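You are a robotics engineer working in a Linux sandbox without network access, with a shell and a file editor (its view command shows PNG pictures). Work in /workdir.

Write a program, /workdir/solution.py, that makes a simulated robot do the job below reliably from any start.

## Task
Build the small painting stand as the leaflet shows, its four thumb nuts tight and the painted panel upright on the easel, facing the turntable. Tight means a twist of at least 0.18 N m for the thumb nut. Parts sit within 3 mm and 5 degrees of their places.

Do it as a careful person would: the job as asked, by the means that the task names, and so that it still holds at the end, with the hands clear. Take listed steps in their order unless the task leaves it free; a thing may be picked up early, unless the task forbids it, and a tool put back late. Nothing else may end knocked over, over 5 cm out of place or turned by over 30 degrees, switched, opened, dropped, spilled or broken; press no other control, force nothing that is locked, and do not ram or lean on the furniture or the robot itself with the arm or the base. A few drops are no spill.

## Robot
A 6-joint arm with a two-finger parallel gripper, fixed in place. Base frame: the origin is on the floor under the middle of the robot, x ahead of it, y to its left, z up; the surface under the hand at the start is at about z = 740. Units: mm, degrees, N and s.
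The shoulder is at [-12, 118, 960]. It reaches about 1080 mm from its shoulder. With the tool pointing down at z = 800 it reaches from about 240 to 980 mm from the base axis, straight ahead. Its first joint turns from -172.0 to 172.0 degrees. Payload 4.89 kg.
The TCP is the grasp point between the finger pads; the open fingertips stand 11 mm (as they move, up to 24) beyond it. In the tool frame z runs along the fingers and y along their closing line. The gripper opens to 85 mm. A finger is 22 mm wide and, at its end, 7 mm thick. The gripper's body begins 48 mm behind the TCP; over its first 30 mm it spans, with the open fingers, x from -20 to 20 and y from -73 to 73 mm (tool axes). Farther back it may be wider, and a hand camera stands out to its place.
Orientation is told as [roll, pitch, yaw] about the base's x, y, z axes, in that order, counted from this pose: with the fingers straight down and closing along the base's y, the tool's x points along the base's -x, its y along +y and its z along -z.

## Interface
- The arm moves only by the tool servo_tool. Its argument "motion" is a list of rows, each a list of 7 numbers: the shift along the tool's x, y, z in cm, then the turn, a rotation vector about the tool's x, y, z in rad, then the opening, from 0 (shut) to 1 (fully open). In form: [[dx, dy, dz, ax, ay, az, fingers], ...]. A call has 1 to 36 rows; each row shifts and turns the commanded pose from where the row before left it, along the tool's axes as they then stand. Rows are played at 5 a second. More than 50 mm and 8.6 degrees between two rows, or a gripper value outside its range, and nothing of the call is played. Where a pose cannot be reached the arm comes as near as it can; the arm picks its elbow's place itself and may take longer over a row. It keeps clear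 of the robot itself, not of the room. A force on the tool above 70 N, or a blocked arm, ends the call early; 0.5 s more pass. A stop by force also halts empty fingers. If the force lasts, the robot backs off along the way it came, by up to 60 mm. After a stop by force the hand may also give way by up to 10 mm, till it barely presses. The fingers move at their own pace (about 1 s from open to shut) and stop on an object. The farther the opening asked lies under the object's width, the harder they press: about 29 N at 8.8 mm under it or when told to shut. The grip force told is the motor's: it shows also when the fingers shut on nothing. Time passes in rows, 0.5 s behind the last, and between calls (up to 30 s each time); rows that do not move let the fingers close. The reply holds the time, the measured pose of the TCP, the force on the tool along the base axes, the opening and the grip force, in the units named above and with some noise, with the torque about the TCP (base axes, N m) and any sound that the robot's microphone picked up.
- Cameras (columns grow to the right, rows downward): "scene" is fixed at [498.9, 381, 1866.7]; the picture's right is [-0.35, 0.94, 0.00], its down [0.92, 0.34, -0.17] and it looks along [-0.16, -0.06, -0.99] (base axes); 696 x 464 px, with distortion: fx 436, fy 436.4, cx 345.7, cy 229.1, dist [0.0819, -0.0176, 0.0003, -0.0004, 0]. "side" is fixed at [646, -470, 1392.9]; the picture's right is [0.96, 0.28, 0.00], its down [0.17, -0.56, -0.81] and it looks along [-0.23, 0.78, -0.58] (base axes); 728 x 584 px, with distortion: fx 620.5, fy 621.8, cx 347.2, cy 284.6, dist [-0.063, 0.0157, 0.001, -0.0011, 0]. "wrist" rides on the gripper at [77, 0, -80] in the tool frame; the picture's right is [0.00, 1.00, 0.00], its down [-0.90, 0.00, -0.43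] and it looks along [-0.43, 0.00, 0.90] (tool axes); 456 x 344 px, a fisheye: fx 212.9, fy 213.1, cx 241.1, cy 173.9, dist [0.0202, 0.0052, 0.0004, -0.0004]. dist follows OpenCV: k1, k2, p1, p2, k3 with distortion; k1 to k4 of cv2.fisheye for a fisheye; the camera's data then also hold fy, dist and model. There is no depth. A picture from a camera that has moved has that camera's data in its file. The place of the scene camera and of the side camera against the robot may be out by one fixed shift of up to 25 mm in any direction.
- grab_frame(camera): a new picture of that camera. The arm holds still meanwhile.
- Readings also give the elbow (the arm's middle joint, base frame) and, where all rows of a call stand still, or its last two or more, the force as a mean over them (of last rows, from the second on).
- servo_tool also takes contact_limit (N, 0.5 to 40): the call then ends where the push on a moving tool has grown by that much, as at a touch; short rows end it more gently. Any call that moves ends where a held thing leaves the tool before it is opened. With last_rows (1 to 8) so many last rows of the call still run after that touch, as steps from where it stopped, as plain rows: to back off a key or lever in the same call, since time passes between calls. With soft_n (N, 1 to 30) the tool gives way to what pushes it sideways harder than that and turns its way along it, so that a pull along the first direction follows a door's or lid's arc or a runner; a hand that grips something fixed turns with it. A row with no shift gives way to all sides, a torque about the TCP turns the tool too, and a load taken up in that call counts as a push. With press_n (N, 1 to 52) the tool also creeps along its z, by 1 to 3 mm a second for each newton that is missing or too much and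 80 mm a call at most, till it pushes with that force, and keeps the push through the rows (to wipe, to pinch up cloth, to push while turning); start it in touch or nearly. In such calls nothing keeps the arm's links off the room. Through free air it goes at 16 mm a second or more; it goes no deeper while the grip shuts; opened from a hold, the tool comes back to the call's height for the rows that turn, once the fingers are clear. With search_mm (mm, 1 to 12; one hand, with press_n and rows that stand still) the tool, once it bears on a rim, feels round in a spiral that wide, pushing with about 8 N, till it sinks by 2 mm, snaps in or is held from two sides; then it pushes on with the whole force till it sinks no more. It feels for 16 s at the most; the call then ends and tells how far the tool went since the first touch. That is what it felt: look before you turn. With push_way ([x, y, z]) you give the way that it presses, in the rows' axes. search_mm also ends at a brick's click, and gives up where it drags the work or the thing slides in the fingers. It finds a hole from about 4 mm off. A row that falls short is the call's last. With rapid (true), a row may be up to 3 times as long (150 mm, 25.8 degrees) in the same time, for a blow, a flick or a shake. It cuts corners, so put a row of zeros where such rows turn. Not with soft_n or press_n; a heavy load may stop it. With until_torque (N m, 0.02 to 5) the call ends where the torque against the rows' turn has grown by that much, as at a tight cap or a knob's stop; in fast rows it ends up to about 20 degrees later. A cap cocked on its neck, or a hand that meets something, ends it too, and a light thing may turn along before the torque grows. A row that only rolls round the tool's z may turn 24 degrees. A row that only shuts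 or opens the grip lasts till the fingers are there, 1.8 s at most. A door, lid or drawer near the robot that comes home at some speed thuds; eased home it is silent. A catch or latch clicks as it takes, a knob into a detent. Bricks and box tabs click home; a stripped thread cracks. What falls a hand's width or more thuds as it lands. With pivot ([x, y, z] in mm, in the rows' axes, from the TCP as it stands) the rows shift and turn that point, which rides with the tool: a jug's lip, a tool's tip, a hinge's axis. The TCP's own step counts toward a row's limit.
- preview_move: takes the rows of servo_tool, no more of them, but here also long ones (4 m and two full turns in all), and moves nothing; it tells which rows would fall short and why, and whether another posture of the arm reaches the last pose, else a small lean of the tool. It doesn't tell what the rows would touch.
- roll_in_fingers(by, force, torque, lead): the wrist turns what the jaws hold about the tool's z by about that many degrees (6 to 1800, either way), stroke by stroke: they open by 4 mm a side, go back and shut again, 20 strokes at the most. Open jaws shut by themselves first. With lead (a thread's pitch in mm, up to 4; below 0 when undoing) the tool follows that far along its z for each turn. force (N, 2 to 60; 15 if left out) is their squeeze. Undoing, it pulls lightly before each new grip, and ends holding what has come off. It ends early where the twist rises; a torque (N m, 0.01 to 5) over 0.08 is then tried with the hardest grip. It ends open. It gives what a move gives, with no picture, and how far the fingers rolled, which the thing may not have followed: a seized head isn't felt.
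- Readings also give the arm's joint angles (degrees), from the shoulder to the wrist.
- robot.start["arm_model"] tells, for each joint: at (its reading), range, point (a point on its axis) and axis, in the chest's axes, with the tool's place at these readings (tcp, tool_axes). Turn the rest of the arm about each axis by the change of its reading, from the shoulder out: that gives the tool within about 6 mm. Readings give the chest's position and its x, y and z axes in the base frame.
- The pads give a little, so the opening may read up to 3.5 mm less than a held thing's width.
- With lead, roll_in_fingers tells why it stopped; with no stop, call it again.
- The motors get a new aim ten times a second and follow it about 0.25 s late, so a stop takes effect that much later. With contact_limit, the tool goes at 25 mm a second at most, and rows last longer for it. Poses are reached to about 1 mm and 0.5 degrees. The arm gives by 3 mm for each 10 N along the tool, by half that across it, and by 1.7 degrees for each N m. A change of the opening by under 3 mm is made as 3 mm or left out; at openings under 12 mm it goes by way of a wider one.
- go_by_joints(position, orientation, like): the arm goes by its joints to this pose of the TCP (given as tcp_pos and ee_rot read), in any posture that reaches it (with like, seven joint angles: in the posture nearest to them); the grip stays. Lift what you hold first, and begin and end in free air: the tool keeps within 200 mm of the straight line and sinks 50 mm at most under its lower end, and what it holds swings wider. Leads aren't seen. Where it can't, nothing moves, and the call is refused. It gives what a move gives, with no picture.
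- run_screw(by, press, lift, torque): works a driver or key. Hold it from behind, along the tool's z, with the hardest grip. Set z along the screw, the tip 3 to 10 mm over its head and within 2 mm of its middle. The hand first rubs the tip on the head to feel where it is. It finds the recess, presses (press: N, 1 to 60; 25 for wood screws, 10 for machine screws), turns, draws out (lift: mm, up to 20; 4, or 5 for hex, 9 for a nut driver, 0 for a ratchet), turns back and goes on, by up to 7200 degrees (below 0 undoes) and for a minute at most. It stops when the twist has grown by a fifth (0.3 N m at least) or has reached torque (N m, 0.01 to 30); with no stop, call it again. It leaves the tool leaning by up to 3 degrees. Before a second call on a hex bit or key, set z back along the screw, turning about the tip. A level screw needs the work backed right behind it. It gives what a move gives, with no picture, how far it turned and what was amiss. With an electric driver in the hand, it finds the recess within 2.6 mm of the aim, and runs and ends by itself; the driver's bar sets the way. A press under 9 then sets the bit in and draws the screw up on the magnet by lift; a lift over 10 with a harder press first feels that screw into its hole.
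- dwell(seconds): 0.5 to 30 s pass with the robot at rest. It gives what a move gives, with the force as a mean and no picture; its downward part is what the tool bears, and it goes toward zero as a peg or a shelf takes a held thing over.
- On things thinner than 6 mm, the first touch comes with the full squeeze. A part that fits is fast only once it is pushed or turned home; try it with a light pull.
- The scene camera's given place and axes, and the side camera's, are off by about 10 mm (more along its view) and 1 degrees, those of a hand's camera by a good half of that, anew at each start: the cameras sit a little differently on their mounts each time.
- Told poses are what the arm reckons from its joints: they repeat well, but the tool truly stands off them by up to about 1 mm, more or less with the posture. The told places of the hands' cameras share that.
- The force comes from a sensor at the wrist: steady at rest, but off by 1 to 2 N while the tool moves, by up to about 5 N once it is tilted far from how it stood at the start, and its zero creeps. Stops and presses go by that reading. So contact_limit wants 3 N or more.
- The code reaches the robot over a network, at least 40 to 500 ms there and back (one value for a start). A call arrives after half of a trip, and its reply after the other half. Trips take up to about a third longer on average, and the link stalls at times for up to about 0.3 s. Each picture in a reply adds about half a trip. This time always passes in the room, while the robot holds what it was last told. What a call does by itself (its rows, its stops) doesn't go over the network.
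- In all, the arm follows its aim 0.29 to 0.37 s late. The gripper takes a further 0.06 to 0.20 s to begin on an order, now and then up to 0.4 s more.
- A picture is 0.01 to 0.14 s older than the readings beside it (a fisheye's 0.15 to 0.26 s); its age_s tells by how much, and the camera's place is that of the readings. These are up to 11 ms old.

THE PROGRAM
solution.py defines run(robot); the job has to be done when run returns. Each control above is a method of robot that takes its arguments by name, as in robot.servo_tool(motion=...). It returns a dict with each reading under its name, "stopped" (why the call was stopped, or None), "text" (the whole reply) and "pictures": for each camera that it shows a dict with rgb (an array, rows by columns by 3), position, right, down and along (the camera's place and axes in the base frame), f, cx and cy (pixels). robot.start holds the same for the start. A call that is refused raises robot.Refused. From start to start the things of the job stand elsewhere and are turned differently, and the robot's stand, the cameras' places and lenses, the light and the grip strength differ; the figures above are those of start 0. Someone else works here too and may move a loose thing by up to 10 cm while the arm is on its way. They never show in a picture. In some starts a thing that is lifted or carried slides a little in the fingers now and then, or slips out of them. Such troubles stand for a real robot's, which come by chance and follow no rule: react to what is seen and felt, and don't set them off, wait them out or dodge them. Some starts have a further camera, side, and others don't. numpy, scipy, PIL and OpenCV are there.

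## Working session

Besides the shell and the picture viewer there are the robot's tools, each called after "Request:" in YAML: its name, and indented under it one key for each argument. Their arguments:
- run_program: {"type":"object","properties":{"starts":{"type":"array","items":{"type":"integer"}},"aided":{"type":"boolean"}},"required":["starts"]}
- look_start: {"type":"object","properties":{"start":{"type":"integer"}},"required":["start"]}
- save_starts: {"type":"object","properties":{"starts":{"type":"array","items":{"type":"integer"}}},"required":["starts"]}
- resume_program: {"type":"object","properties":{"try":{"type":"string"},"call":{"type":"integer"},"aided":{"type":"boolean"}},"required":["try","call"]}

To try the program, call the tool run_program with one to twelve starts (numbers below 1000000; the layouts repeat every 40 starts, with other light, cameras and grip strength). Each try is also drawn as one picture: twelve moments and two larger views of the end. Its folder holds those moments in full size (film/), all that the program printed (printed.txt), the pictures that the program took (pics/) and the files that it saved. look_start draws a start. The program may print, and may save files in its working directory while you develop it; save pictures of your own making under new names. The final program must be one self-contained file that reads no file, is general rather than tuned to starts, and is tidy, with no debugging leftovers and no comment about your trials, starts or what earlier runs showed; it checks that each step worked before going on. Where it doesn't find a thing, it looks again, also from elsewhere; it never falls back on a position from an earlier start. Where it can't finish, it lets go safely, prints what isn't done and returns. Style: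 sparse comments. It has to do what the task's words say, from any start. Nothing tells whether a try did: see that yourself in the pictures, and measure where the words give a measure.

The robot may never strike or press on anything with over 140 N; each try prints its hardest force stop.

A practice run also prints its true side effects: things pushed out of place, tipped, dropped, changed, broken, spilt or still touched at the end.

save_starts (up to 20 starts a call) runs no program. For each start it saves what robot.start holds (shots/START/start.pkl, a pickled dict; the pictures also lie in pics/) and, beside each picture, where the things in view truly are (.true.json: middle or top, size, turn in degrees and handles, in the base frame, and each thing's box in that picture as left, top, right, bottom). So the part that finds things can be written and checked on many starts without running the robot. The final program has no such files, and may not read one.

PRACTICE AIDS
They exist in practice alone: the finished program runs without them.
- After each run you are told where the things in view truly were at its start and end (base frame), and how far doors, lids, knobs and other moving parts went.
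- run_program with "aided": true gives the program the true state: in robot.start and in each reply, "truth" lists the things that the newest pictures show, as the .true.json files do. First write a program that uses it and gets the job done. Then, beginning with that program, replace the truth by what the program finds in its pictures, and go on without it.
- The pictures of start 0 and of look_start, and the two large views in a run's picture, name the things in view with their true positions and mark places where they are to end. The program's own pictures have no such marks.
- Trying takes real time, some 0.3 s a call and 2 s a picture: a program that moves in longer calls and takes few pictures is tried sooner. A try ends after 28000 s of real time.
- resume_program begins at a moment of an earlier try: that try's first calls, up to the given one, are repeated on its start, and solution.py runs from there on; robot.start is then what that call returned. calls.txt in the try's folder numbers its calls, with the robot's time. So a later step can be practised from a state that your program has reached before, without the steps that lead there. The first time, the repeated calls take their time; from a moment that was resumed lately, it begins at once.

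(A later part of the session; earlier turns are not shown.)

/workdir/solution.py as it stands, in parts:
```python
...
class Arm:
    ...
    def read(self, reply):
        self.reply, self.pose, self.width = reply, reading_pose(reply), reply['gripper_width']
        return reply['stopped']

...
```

View /workdir/tmp/a.png

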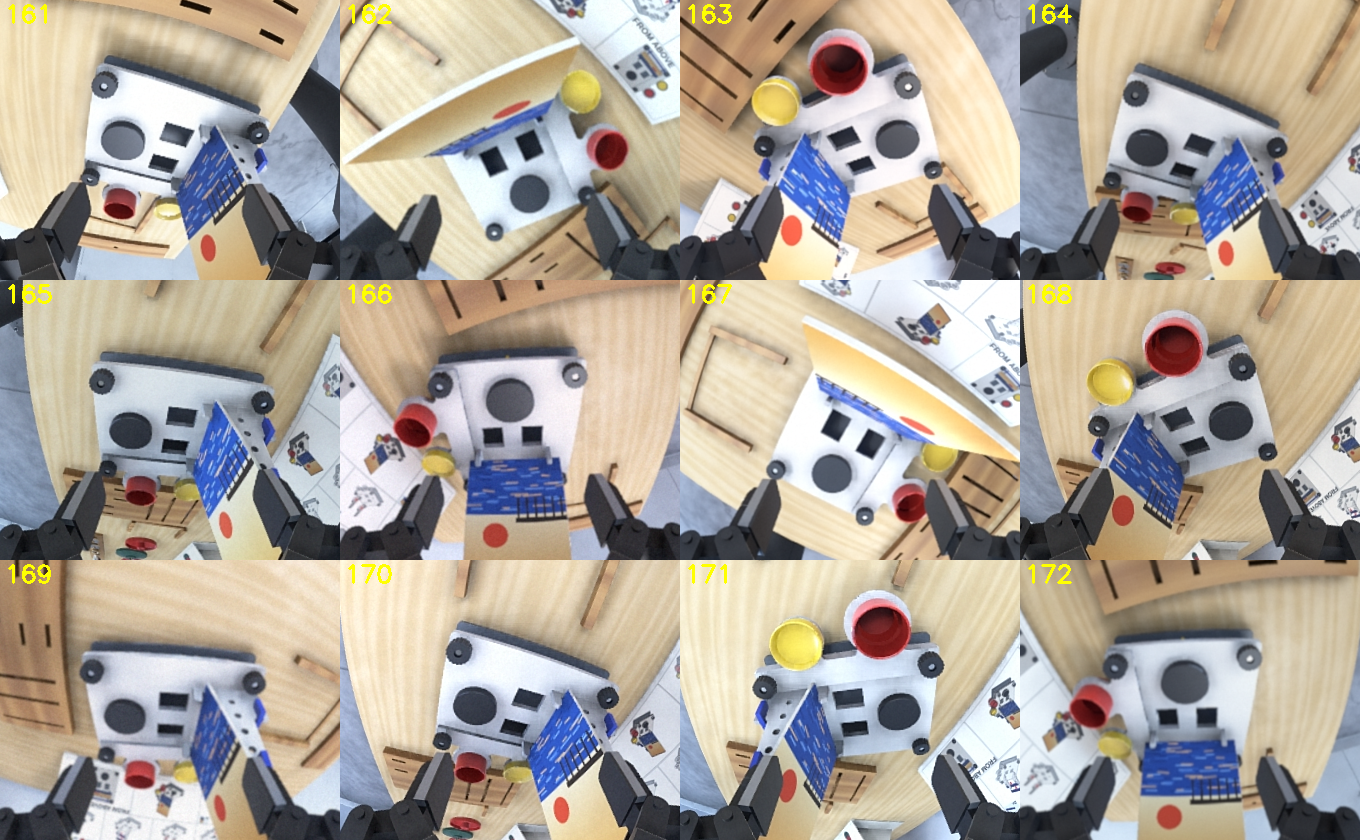

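View /workdir/tmp/b.png

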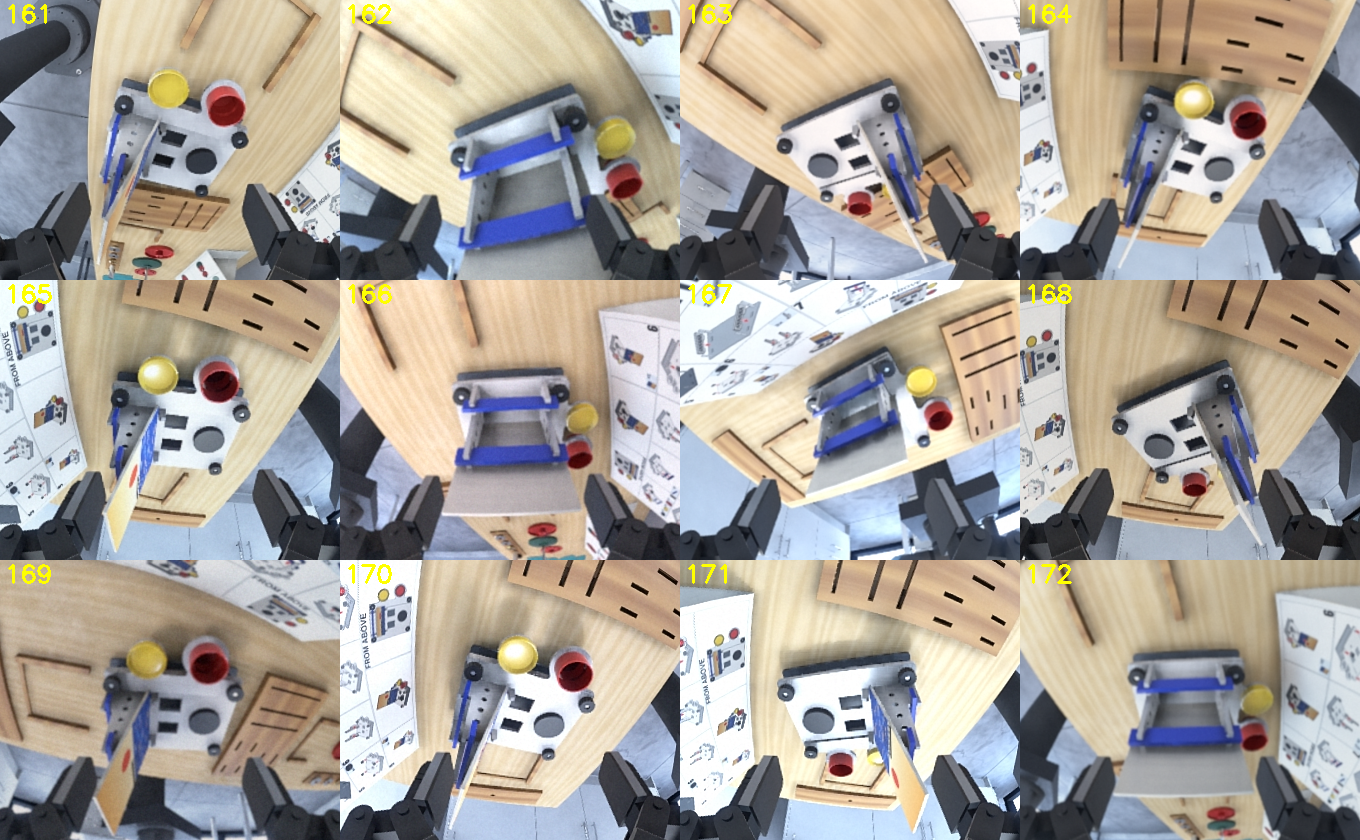

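```bash
cd /workdir && python3 - <<'EOF'
for r in ['032_start145','032_start144','032_start151']+[f'033_start{s}' for s in range(161,173)]:
    L=[l.split() for l in open(f'runs/{r}/calls.txt')]
    g=[i for i,l in enumerate(L) if l[3]=='grab_frame']
    out=''
    for k,(a,b) in enumerate(zip(g,g[1:])):
        n=sum(l[3]=='servo_tool' for l in L[a+1:b])
        out+=(f' {n}' if n<6 else f'\n' *0+f' |{n}@{k}' if n<13 else f' |**{n}@{k}')
    print(r,len(g),out,'\n')
EOF
```

```text
032_start145 107  1 1 1 1 1 1 1 1 1 1 1 1 1 1 1 1 1 1 2 |8@19 4 2 1 2 |8@24 4 0 0 2 1 2 |8@31 4 2 1 2 |8@36 4 2 1 2 |8@41 4 2 1 2 |8@46 4 2 1 2 |8@51 |6@52 1 2 |8@55 4 2 1 2 |8@60 4 |**244@62 1 2 |8@65 4 2 1 2 |8@70 4 2 1 2 |8@75 4 2 1 2 |8@80 4 2 1 2 |8@85 4 2 1 2 |8@90 4 2 1 2 |8@95 4 2 1 2 |8@100 4 2 1 1 2 

032_start144 115  1 1 1 1 1 1 1 1 1 1 1 1 1 1 1 1 1 1 1 2 |8@20 4 2 1 2 |8@25 4 0 0 2 1 2 |11@32 1 0 0 1 1 2 |8@39 4 2 1 2 |8@44 4 2 1 2 |11@49 1 1 1 2 |8@54 4 2 1 2 |8@59 4 2 1 2 |8@64 4 2 1 2 |8@69 4 |**220@71 1 2 |8@74 4 2 1 2 |8@79 4 2 1 2 |8@84 4 2 1 2 |8@89 5 2 1 2 |8@94 4 2 1 2 |8@99 4 2 1 2 |8@104 4 2 1 2 |8@109 4 2 1 1 

032_start151 111  1 1 1 1 1 1 1 1 1 1 1 1 1 1 2 1 1 1 2 |8@19 4 2 1 2 |8@24 4 0 0 2 1 2 |8@31 4 2 1 2 |8@36 4 2 1 2 |8@41 4 2 1 2 |11@46 1 2 |9@49 |6@50 1 2 |8@53 4 2 1 2 |8@58 4 2 1 1 1 2 |8@65 4 |**244@67 1 2 |8@70 4 2 1 2 |8@75 4 2 1 2 |8@80 4 2 1 2 |8@85 4 2 1 2 |8@90 4 2 1 2 |8@95 4 2 1 2 |8@100 4 2 1 2 |8@105 4 2 1 1 

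033_start161 112  1 1 1 1 1 1 1 1 1 1 1 1 1 1 1 1 1 1 2 |8@19 4 2 1 2 |8@24 4 0 0 2 1 2 |8@31 4 2 1 2 |8@36 4 2 1 2 |8@41 4 2 1 2 |8@46 4 2 1 2 4 1 1 3 |9@55 |6@56 1 2 |8@59 4 2 1 1 1 2 |8@66 4 |**219@68 1 2 |8@71 |6@72 2 1 2 |8@76 4 2 1 2 |8@81 4 2 1 2 |8@86 4 2 1 2 |8@91 4 2 1 2 |8@96 4 2 1 2 |8@101 4 2 1 2 |8@106 4 2 1 1 

033_start162 113  1 1 1 1 1 1 1 1 1 1 1 1 1 1 1 2 1 1 1 2 |8@20 4 2 1 2 |9@25 4 0 0 2 1 2 |8@32 4 2 1 1 1 2 |8@39 4 2 1 2 |8@44 4 2 1 2 |8@49 4 2 1 2 |8@54 4 2 1 2 |8@59 4 |**649@61 1 2 |8@64 |6@65 2 1 2 |8@69 4 2 1 2 |11@74 1 1 1 2 |9@79 4 2 1 2 2 |8@85 4 2 1 2 |8@90 4 2 1 2 |8@95 4 2 1 2 |8@100 4 2 1 2 |8@105 4 2 1 1 0 1 

033_start163 110  1 1 1 1 1 1 1 1 1 1 1 1 1 1 2 1 1 1 2 |8@19 5 2 1 2 |8@24 4 0 0 2 1 2 |8@31 4 2 1 2 |8@36 4 2 2 2 |8@41 4 2 1 2 |8@46 4 2 1 2 |8@51 4 2 1 2 |8@56 4 |**249@58 1 2 |8@61 4 2 1 2 |8@66 4 2 1 2 |8@71 4 2 1 2 |8@76 |6@77 1 2 |8@80 4 2 1 2 |8@85 4 2 1 2 |8@90 |6@91 1 2 |8@94 4 2 1 2 |8@99 4 2 1 2 |8@104 4 2 1 1 

033_start164 110  1 1 1 1 1 1 1 1 1 1 1 1 1 1 1 1 1 1 2 |8@19 5 2 1 2 |8@24 4 0 0 2 1 2 |8@31 4 2 1 2 |8@36 4 2 1 1 1 2 |8@43 5 2 1 2 |8@48 4 2 1 2 |8@53 4 2 1 2 |8@58 4 |**249@60 1 2 |8@63 4 2 1 2 |8@68 4 2 1 2 |8@73 4 2 1 2 |8@78 4 2 1 2 |8@83 1 1 1 4 2 1 2 |8@91 4 2 1 2 |8@96 1 1 1 |6@100 2 1 2 |8@104 4 2 1 1 

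033_start165 108  1 1 1 1 1 1 1 1 1 1 1 1 1 1 2 1 1 1 2 |8@19 |11@20 2 1 2 |8@24 4 0 0 2 1 2 |8@31 4 2 1 2 |8@36 |6@37 2 1 1 2 |8@42 4 2 1 2 |8@47 4 2 1 2 |8@52 4 2 1 2 |8@57 4 2 1 2 |8@62 4 |**244@64 1 2 |8@67 4 2 1 2 |8@72 4 2 1 2 |8@77 4 2 1 2 |8@82 4 2 1 2 |8@87 4 2 1 2 |8@92 4 2 1 2 |8@97 4 2 1 2 |8@102 4 2 1 1 

033_start166 112  1 1 1 1 1 1 1 1 1 1 1 1 1 1 1 1 1 1 1 2 |8@20 5 2 1 2 |8@25 4 0 0 2 1 2 |8@32 4 2 1 2 |8@37 4 2 1 2 |8@42 4 2 1 2 |8@47 4 2 1 2 |8@52 4 2 1 2 |8@57 |6@58 1 2 |8@61 4 |**519@63 1 2 |8@66 4 2 1 2 |8@71 4 2 1 2 |8@76 4 2 1 2 |8@81 |6@82 1 2 |8@85 4 2 1 2 |8@90 4 2 1 2 |8@95 4 2 1 2 |8@100 4 2 1 2 |8@105 4 2 1 1 1 

033_start167 105  1 1 1 1 1 1 1 1 1 1 1 1 1 1 1 1 1 1 2 |8@19 4 2 1 2 |8@24 4 0 0 2 1 2 |8@31 4 2 1 2 |8@36 4 2 1 2 |8@41 4 2 1 2 |8@46 4 2 1 2 |8@51 4 2 1 2 |8@56 4 |**220@58 1 2 |8@61 4 2 1 2 |8@66 4 2 1 2 |8@71 4 2 1 3 |9@76 4 2 1 2 |8@81 4 2 1 2 |8@86 4 2 1 2 |8@91 4 2 1 2 |8@96 4 2 1 1 1 0 2 

033_start168 110  1 1 1 1 1 1 1 1 1 1 1 1 1 1 1 1 1 1 2 |8@19 5 2 1 2 |8@24 4 0 0 2 1 2 |8@31 4 2 1 2 |9@36 4 2 2 2 |8@41 4 2 1 2 |8@46 4 2 1 2 |8@51 4 2 1 2 |8@56 4 |**244@58 1 2 |8@61 5 2 1 2 |8@66 4 2 1 2 |8@71 4 2 1 2 |8@76 |6@77 1 2 |9@80 |6@81 1 2 |8@84 4 2 1 2 |8@89 4 2 1 2 |8@94 4 2 1 2 |8@99 4 2 1 2 |8@104 4 2 1 1 

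033_start169 103  1 1 1 1 1 1 1 1 1 1 1 1 1 1 1 1 1 1 2 |8@19 |11@20 2 1 2 |8@24 4 0 0 2 1 2 |8@31 4 2 1 2 |8@36 4 2 1 2 |8@41 4 2 1 2 |8@46 4 2 1 2 |8@51 4 2 1 2 |8@56 4 |**231@58 1 2 |8@61 4 2 1 2 |8@66 4 2 2 1 2 |8@72 4 2 1 2 |8@77 4 2 1 2 |8@82 4 2 1 2 |8@87 4 2 1 2 |8@92 4 2 1 2 |8@97 4 2 1 1 

033_start170 105  1 1 1 1 1 1 1 1 1 1 1 1 1 1 1 2 1 1 1 2 |8@20 4 2 1 2 |8@25 4 0 0 2 1 2 |8@32 4 2 1 2 |8@37 4 2 1 2 |8@42 4 2 1 2 |8@47 4 2 1 2 |8@52 4 2 1 2 |8@57 5 |**244@59 1 2 |8@62 4 2 1 2 |8@67 4 2 1 2 |8@72 4 2 2 3 |8@77 4 2 1 2 |8@82 4 2 1 2 |8@87 4 2 1 1 1 2 |8@94 4 2 1 2 |8@99 4 2 1 1 

033_start171 113  1 1 1 1 1 1 1 1 1 1 1 1 1 1 1 2 1 1 1 2 |8@20 4 2 1 2 |8@25 4 0 0 2 1 2 |8@32 4 2 1 2 |9@37 4 2 1 2 |8@42 4 2 1 2 |8@47 4 2 1 2 |8@52 4 2 1 2 |8@57 4 |**220@59 1 2 |9@62 1 1 1 4 2 1 2 |8@70 1 1 1 4 2 1 2 |8@78 4 2 1 2 |8@83 |6@84 1 2 |8@87 4 2 1 2 |8@92 4 2 1 2 |8@97 4 2 1 2 |8@102 4 2 1 2 |8@107 4 2 1 1 

033_start172 109  1 1 1 1 1 1 1 1 1 1 1 1 1 1 1 1 1 1 2 |8@19 4 2 2 2 |8@24 4 0 0 2 1 2 |8@31 4 2 1 2 |8@36 4 2 1 2 |8@41 4 2 1 2 |8@46 4 2 1 2 |8@51 4 2 1 2 |8@56 |6@57 |**479@58 1 2 |8@61 4 2 1 2 |8@66 4 2 2 2 |8@71 |8@72 1 2 |8@75 4 2 1 2 |8@80 4 2 1 2 |8@85 4 2 1 1 1 2 |8@92 4 2 1 2 |8@97 4 2 1 2 |8@102 4 2 1 1 1 
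```

```bash
cd /workdir && python3 - <<'EOF'
import cv2,glob,numpy as np
def pics(s):
    return sorted((f for f in glob.glob(f'/workdir/runs/033_start{s}/pics/*_wrist.png') if '/000_' not in f),key=lambda f:int(f.split('/')[-1].split('_')[0]))
ims=[]
for s,ks in ((161,(50,51,52,54)),(162,(74,75,77,79)),(165,(19,20,21)),(169,(20,))):
    for k in ks:
        im=cv2.imread(pics(s)[k])[10:310,58:398].copy(); cv2.putText(im,f'{s}:{k}',(4,22),0,0.7,(0,255,255),2); ims.append(im)
cv2.imwrite('/workdir/tmp/a.png',np.vstack([np.hstack(ims[i:i+4]) for i in (0,4,8)]))
EOF
```

```text
(no output)
```

View /workdir/tmp/a.png

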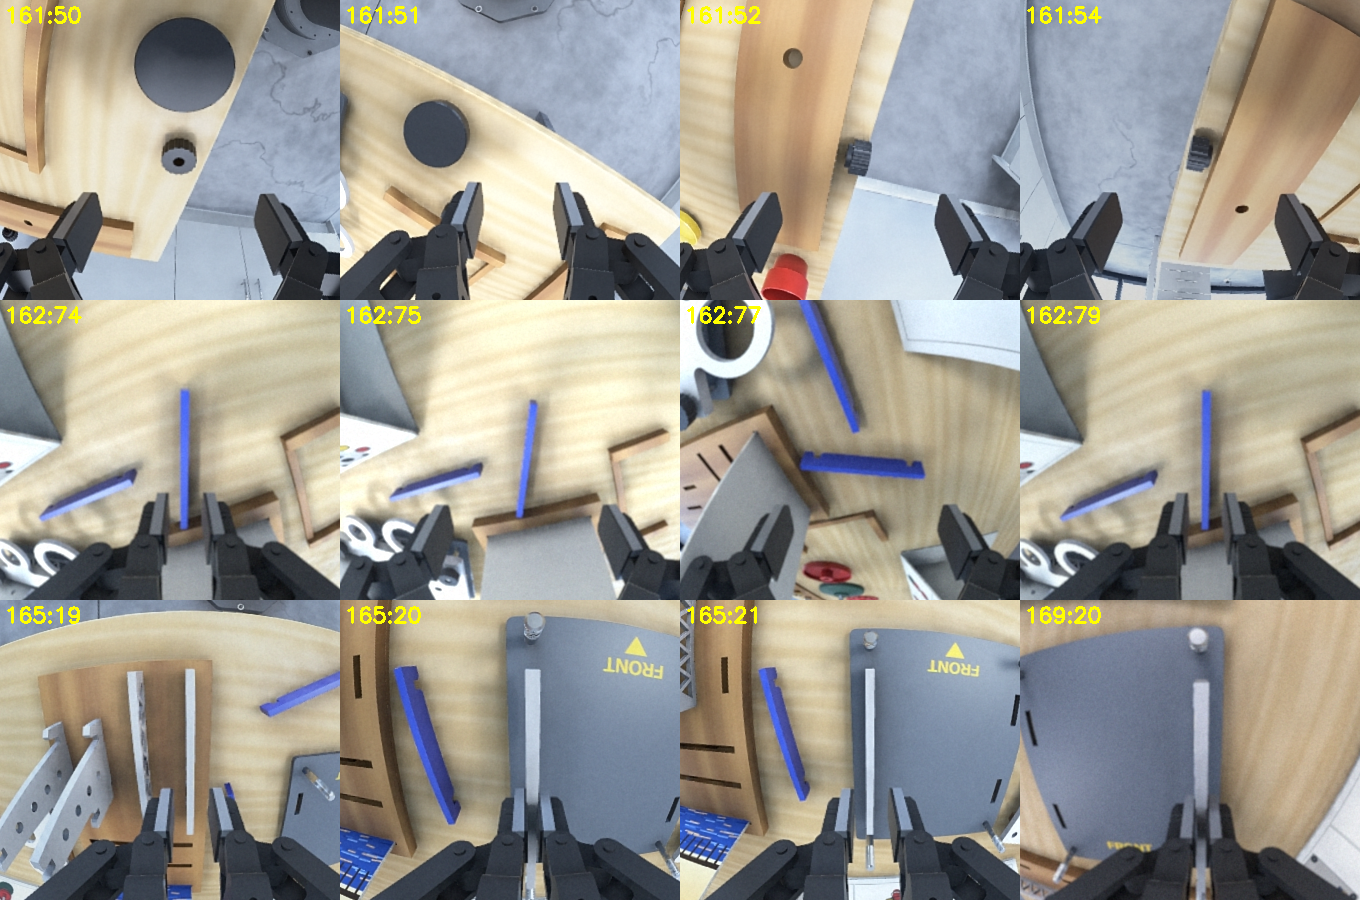

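```bash
cd /workdir && cmp solution.py tmp/final_033.py && echo same && python3 -c "import ast;ast.parse(open('solution.py').read());print('parses')" && wc -l solution.py && grep -nE "open\(|pickle|imwrite|truth|np\.load|np\.save" solution.py | head
```

```text
same
parses
2178 solution.py
```

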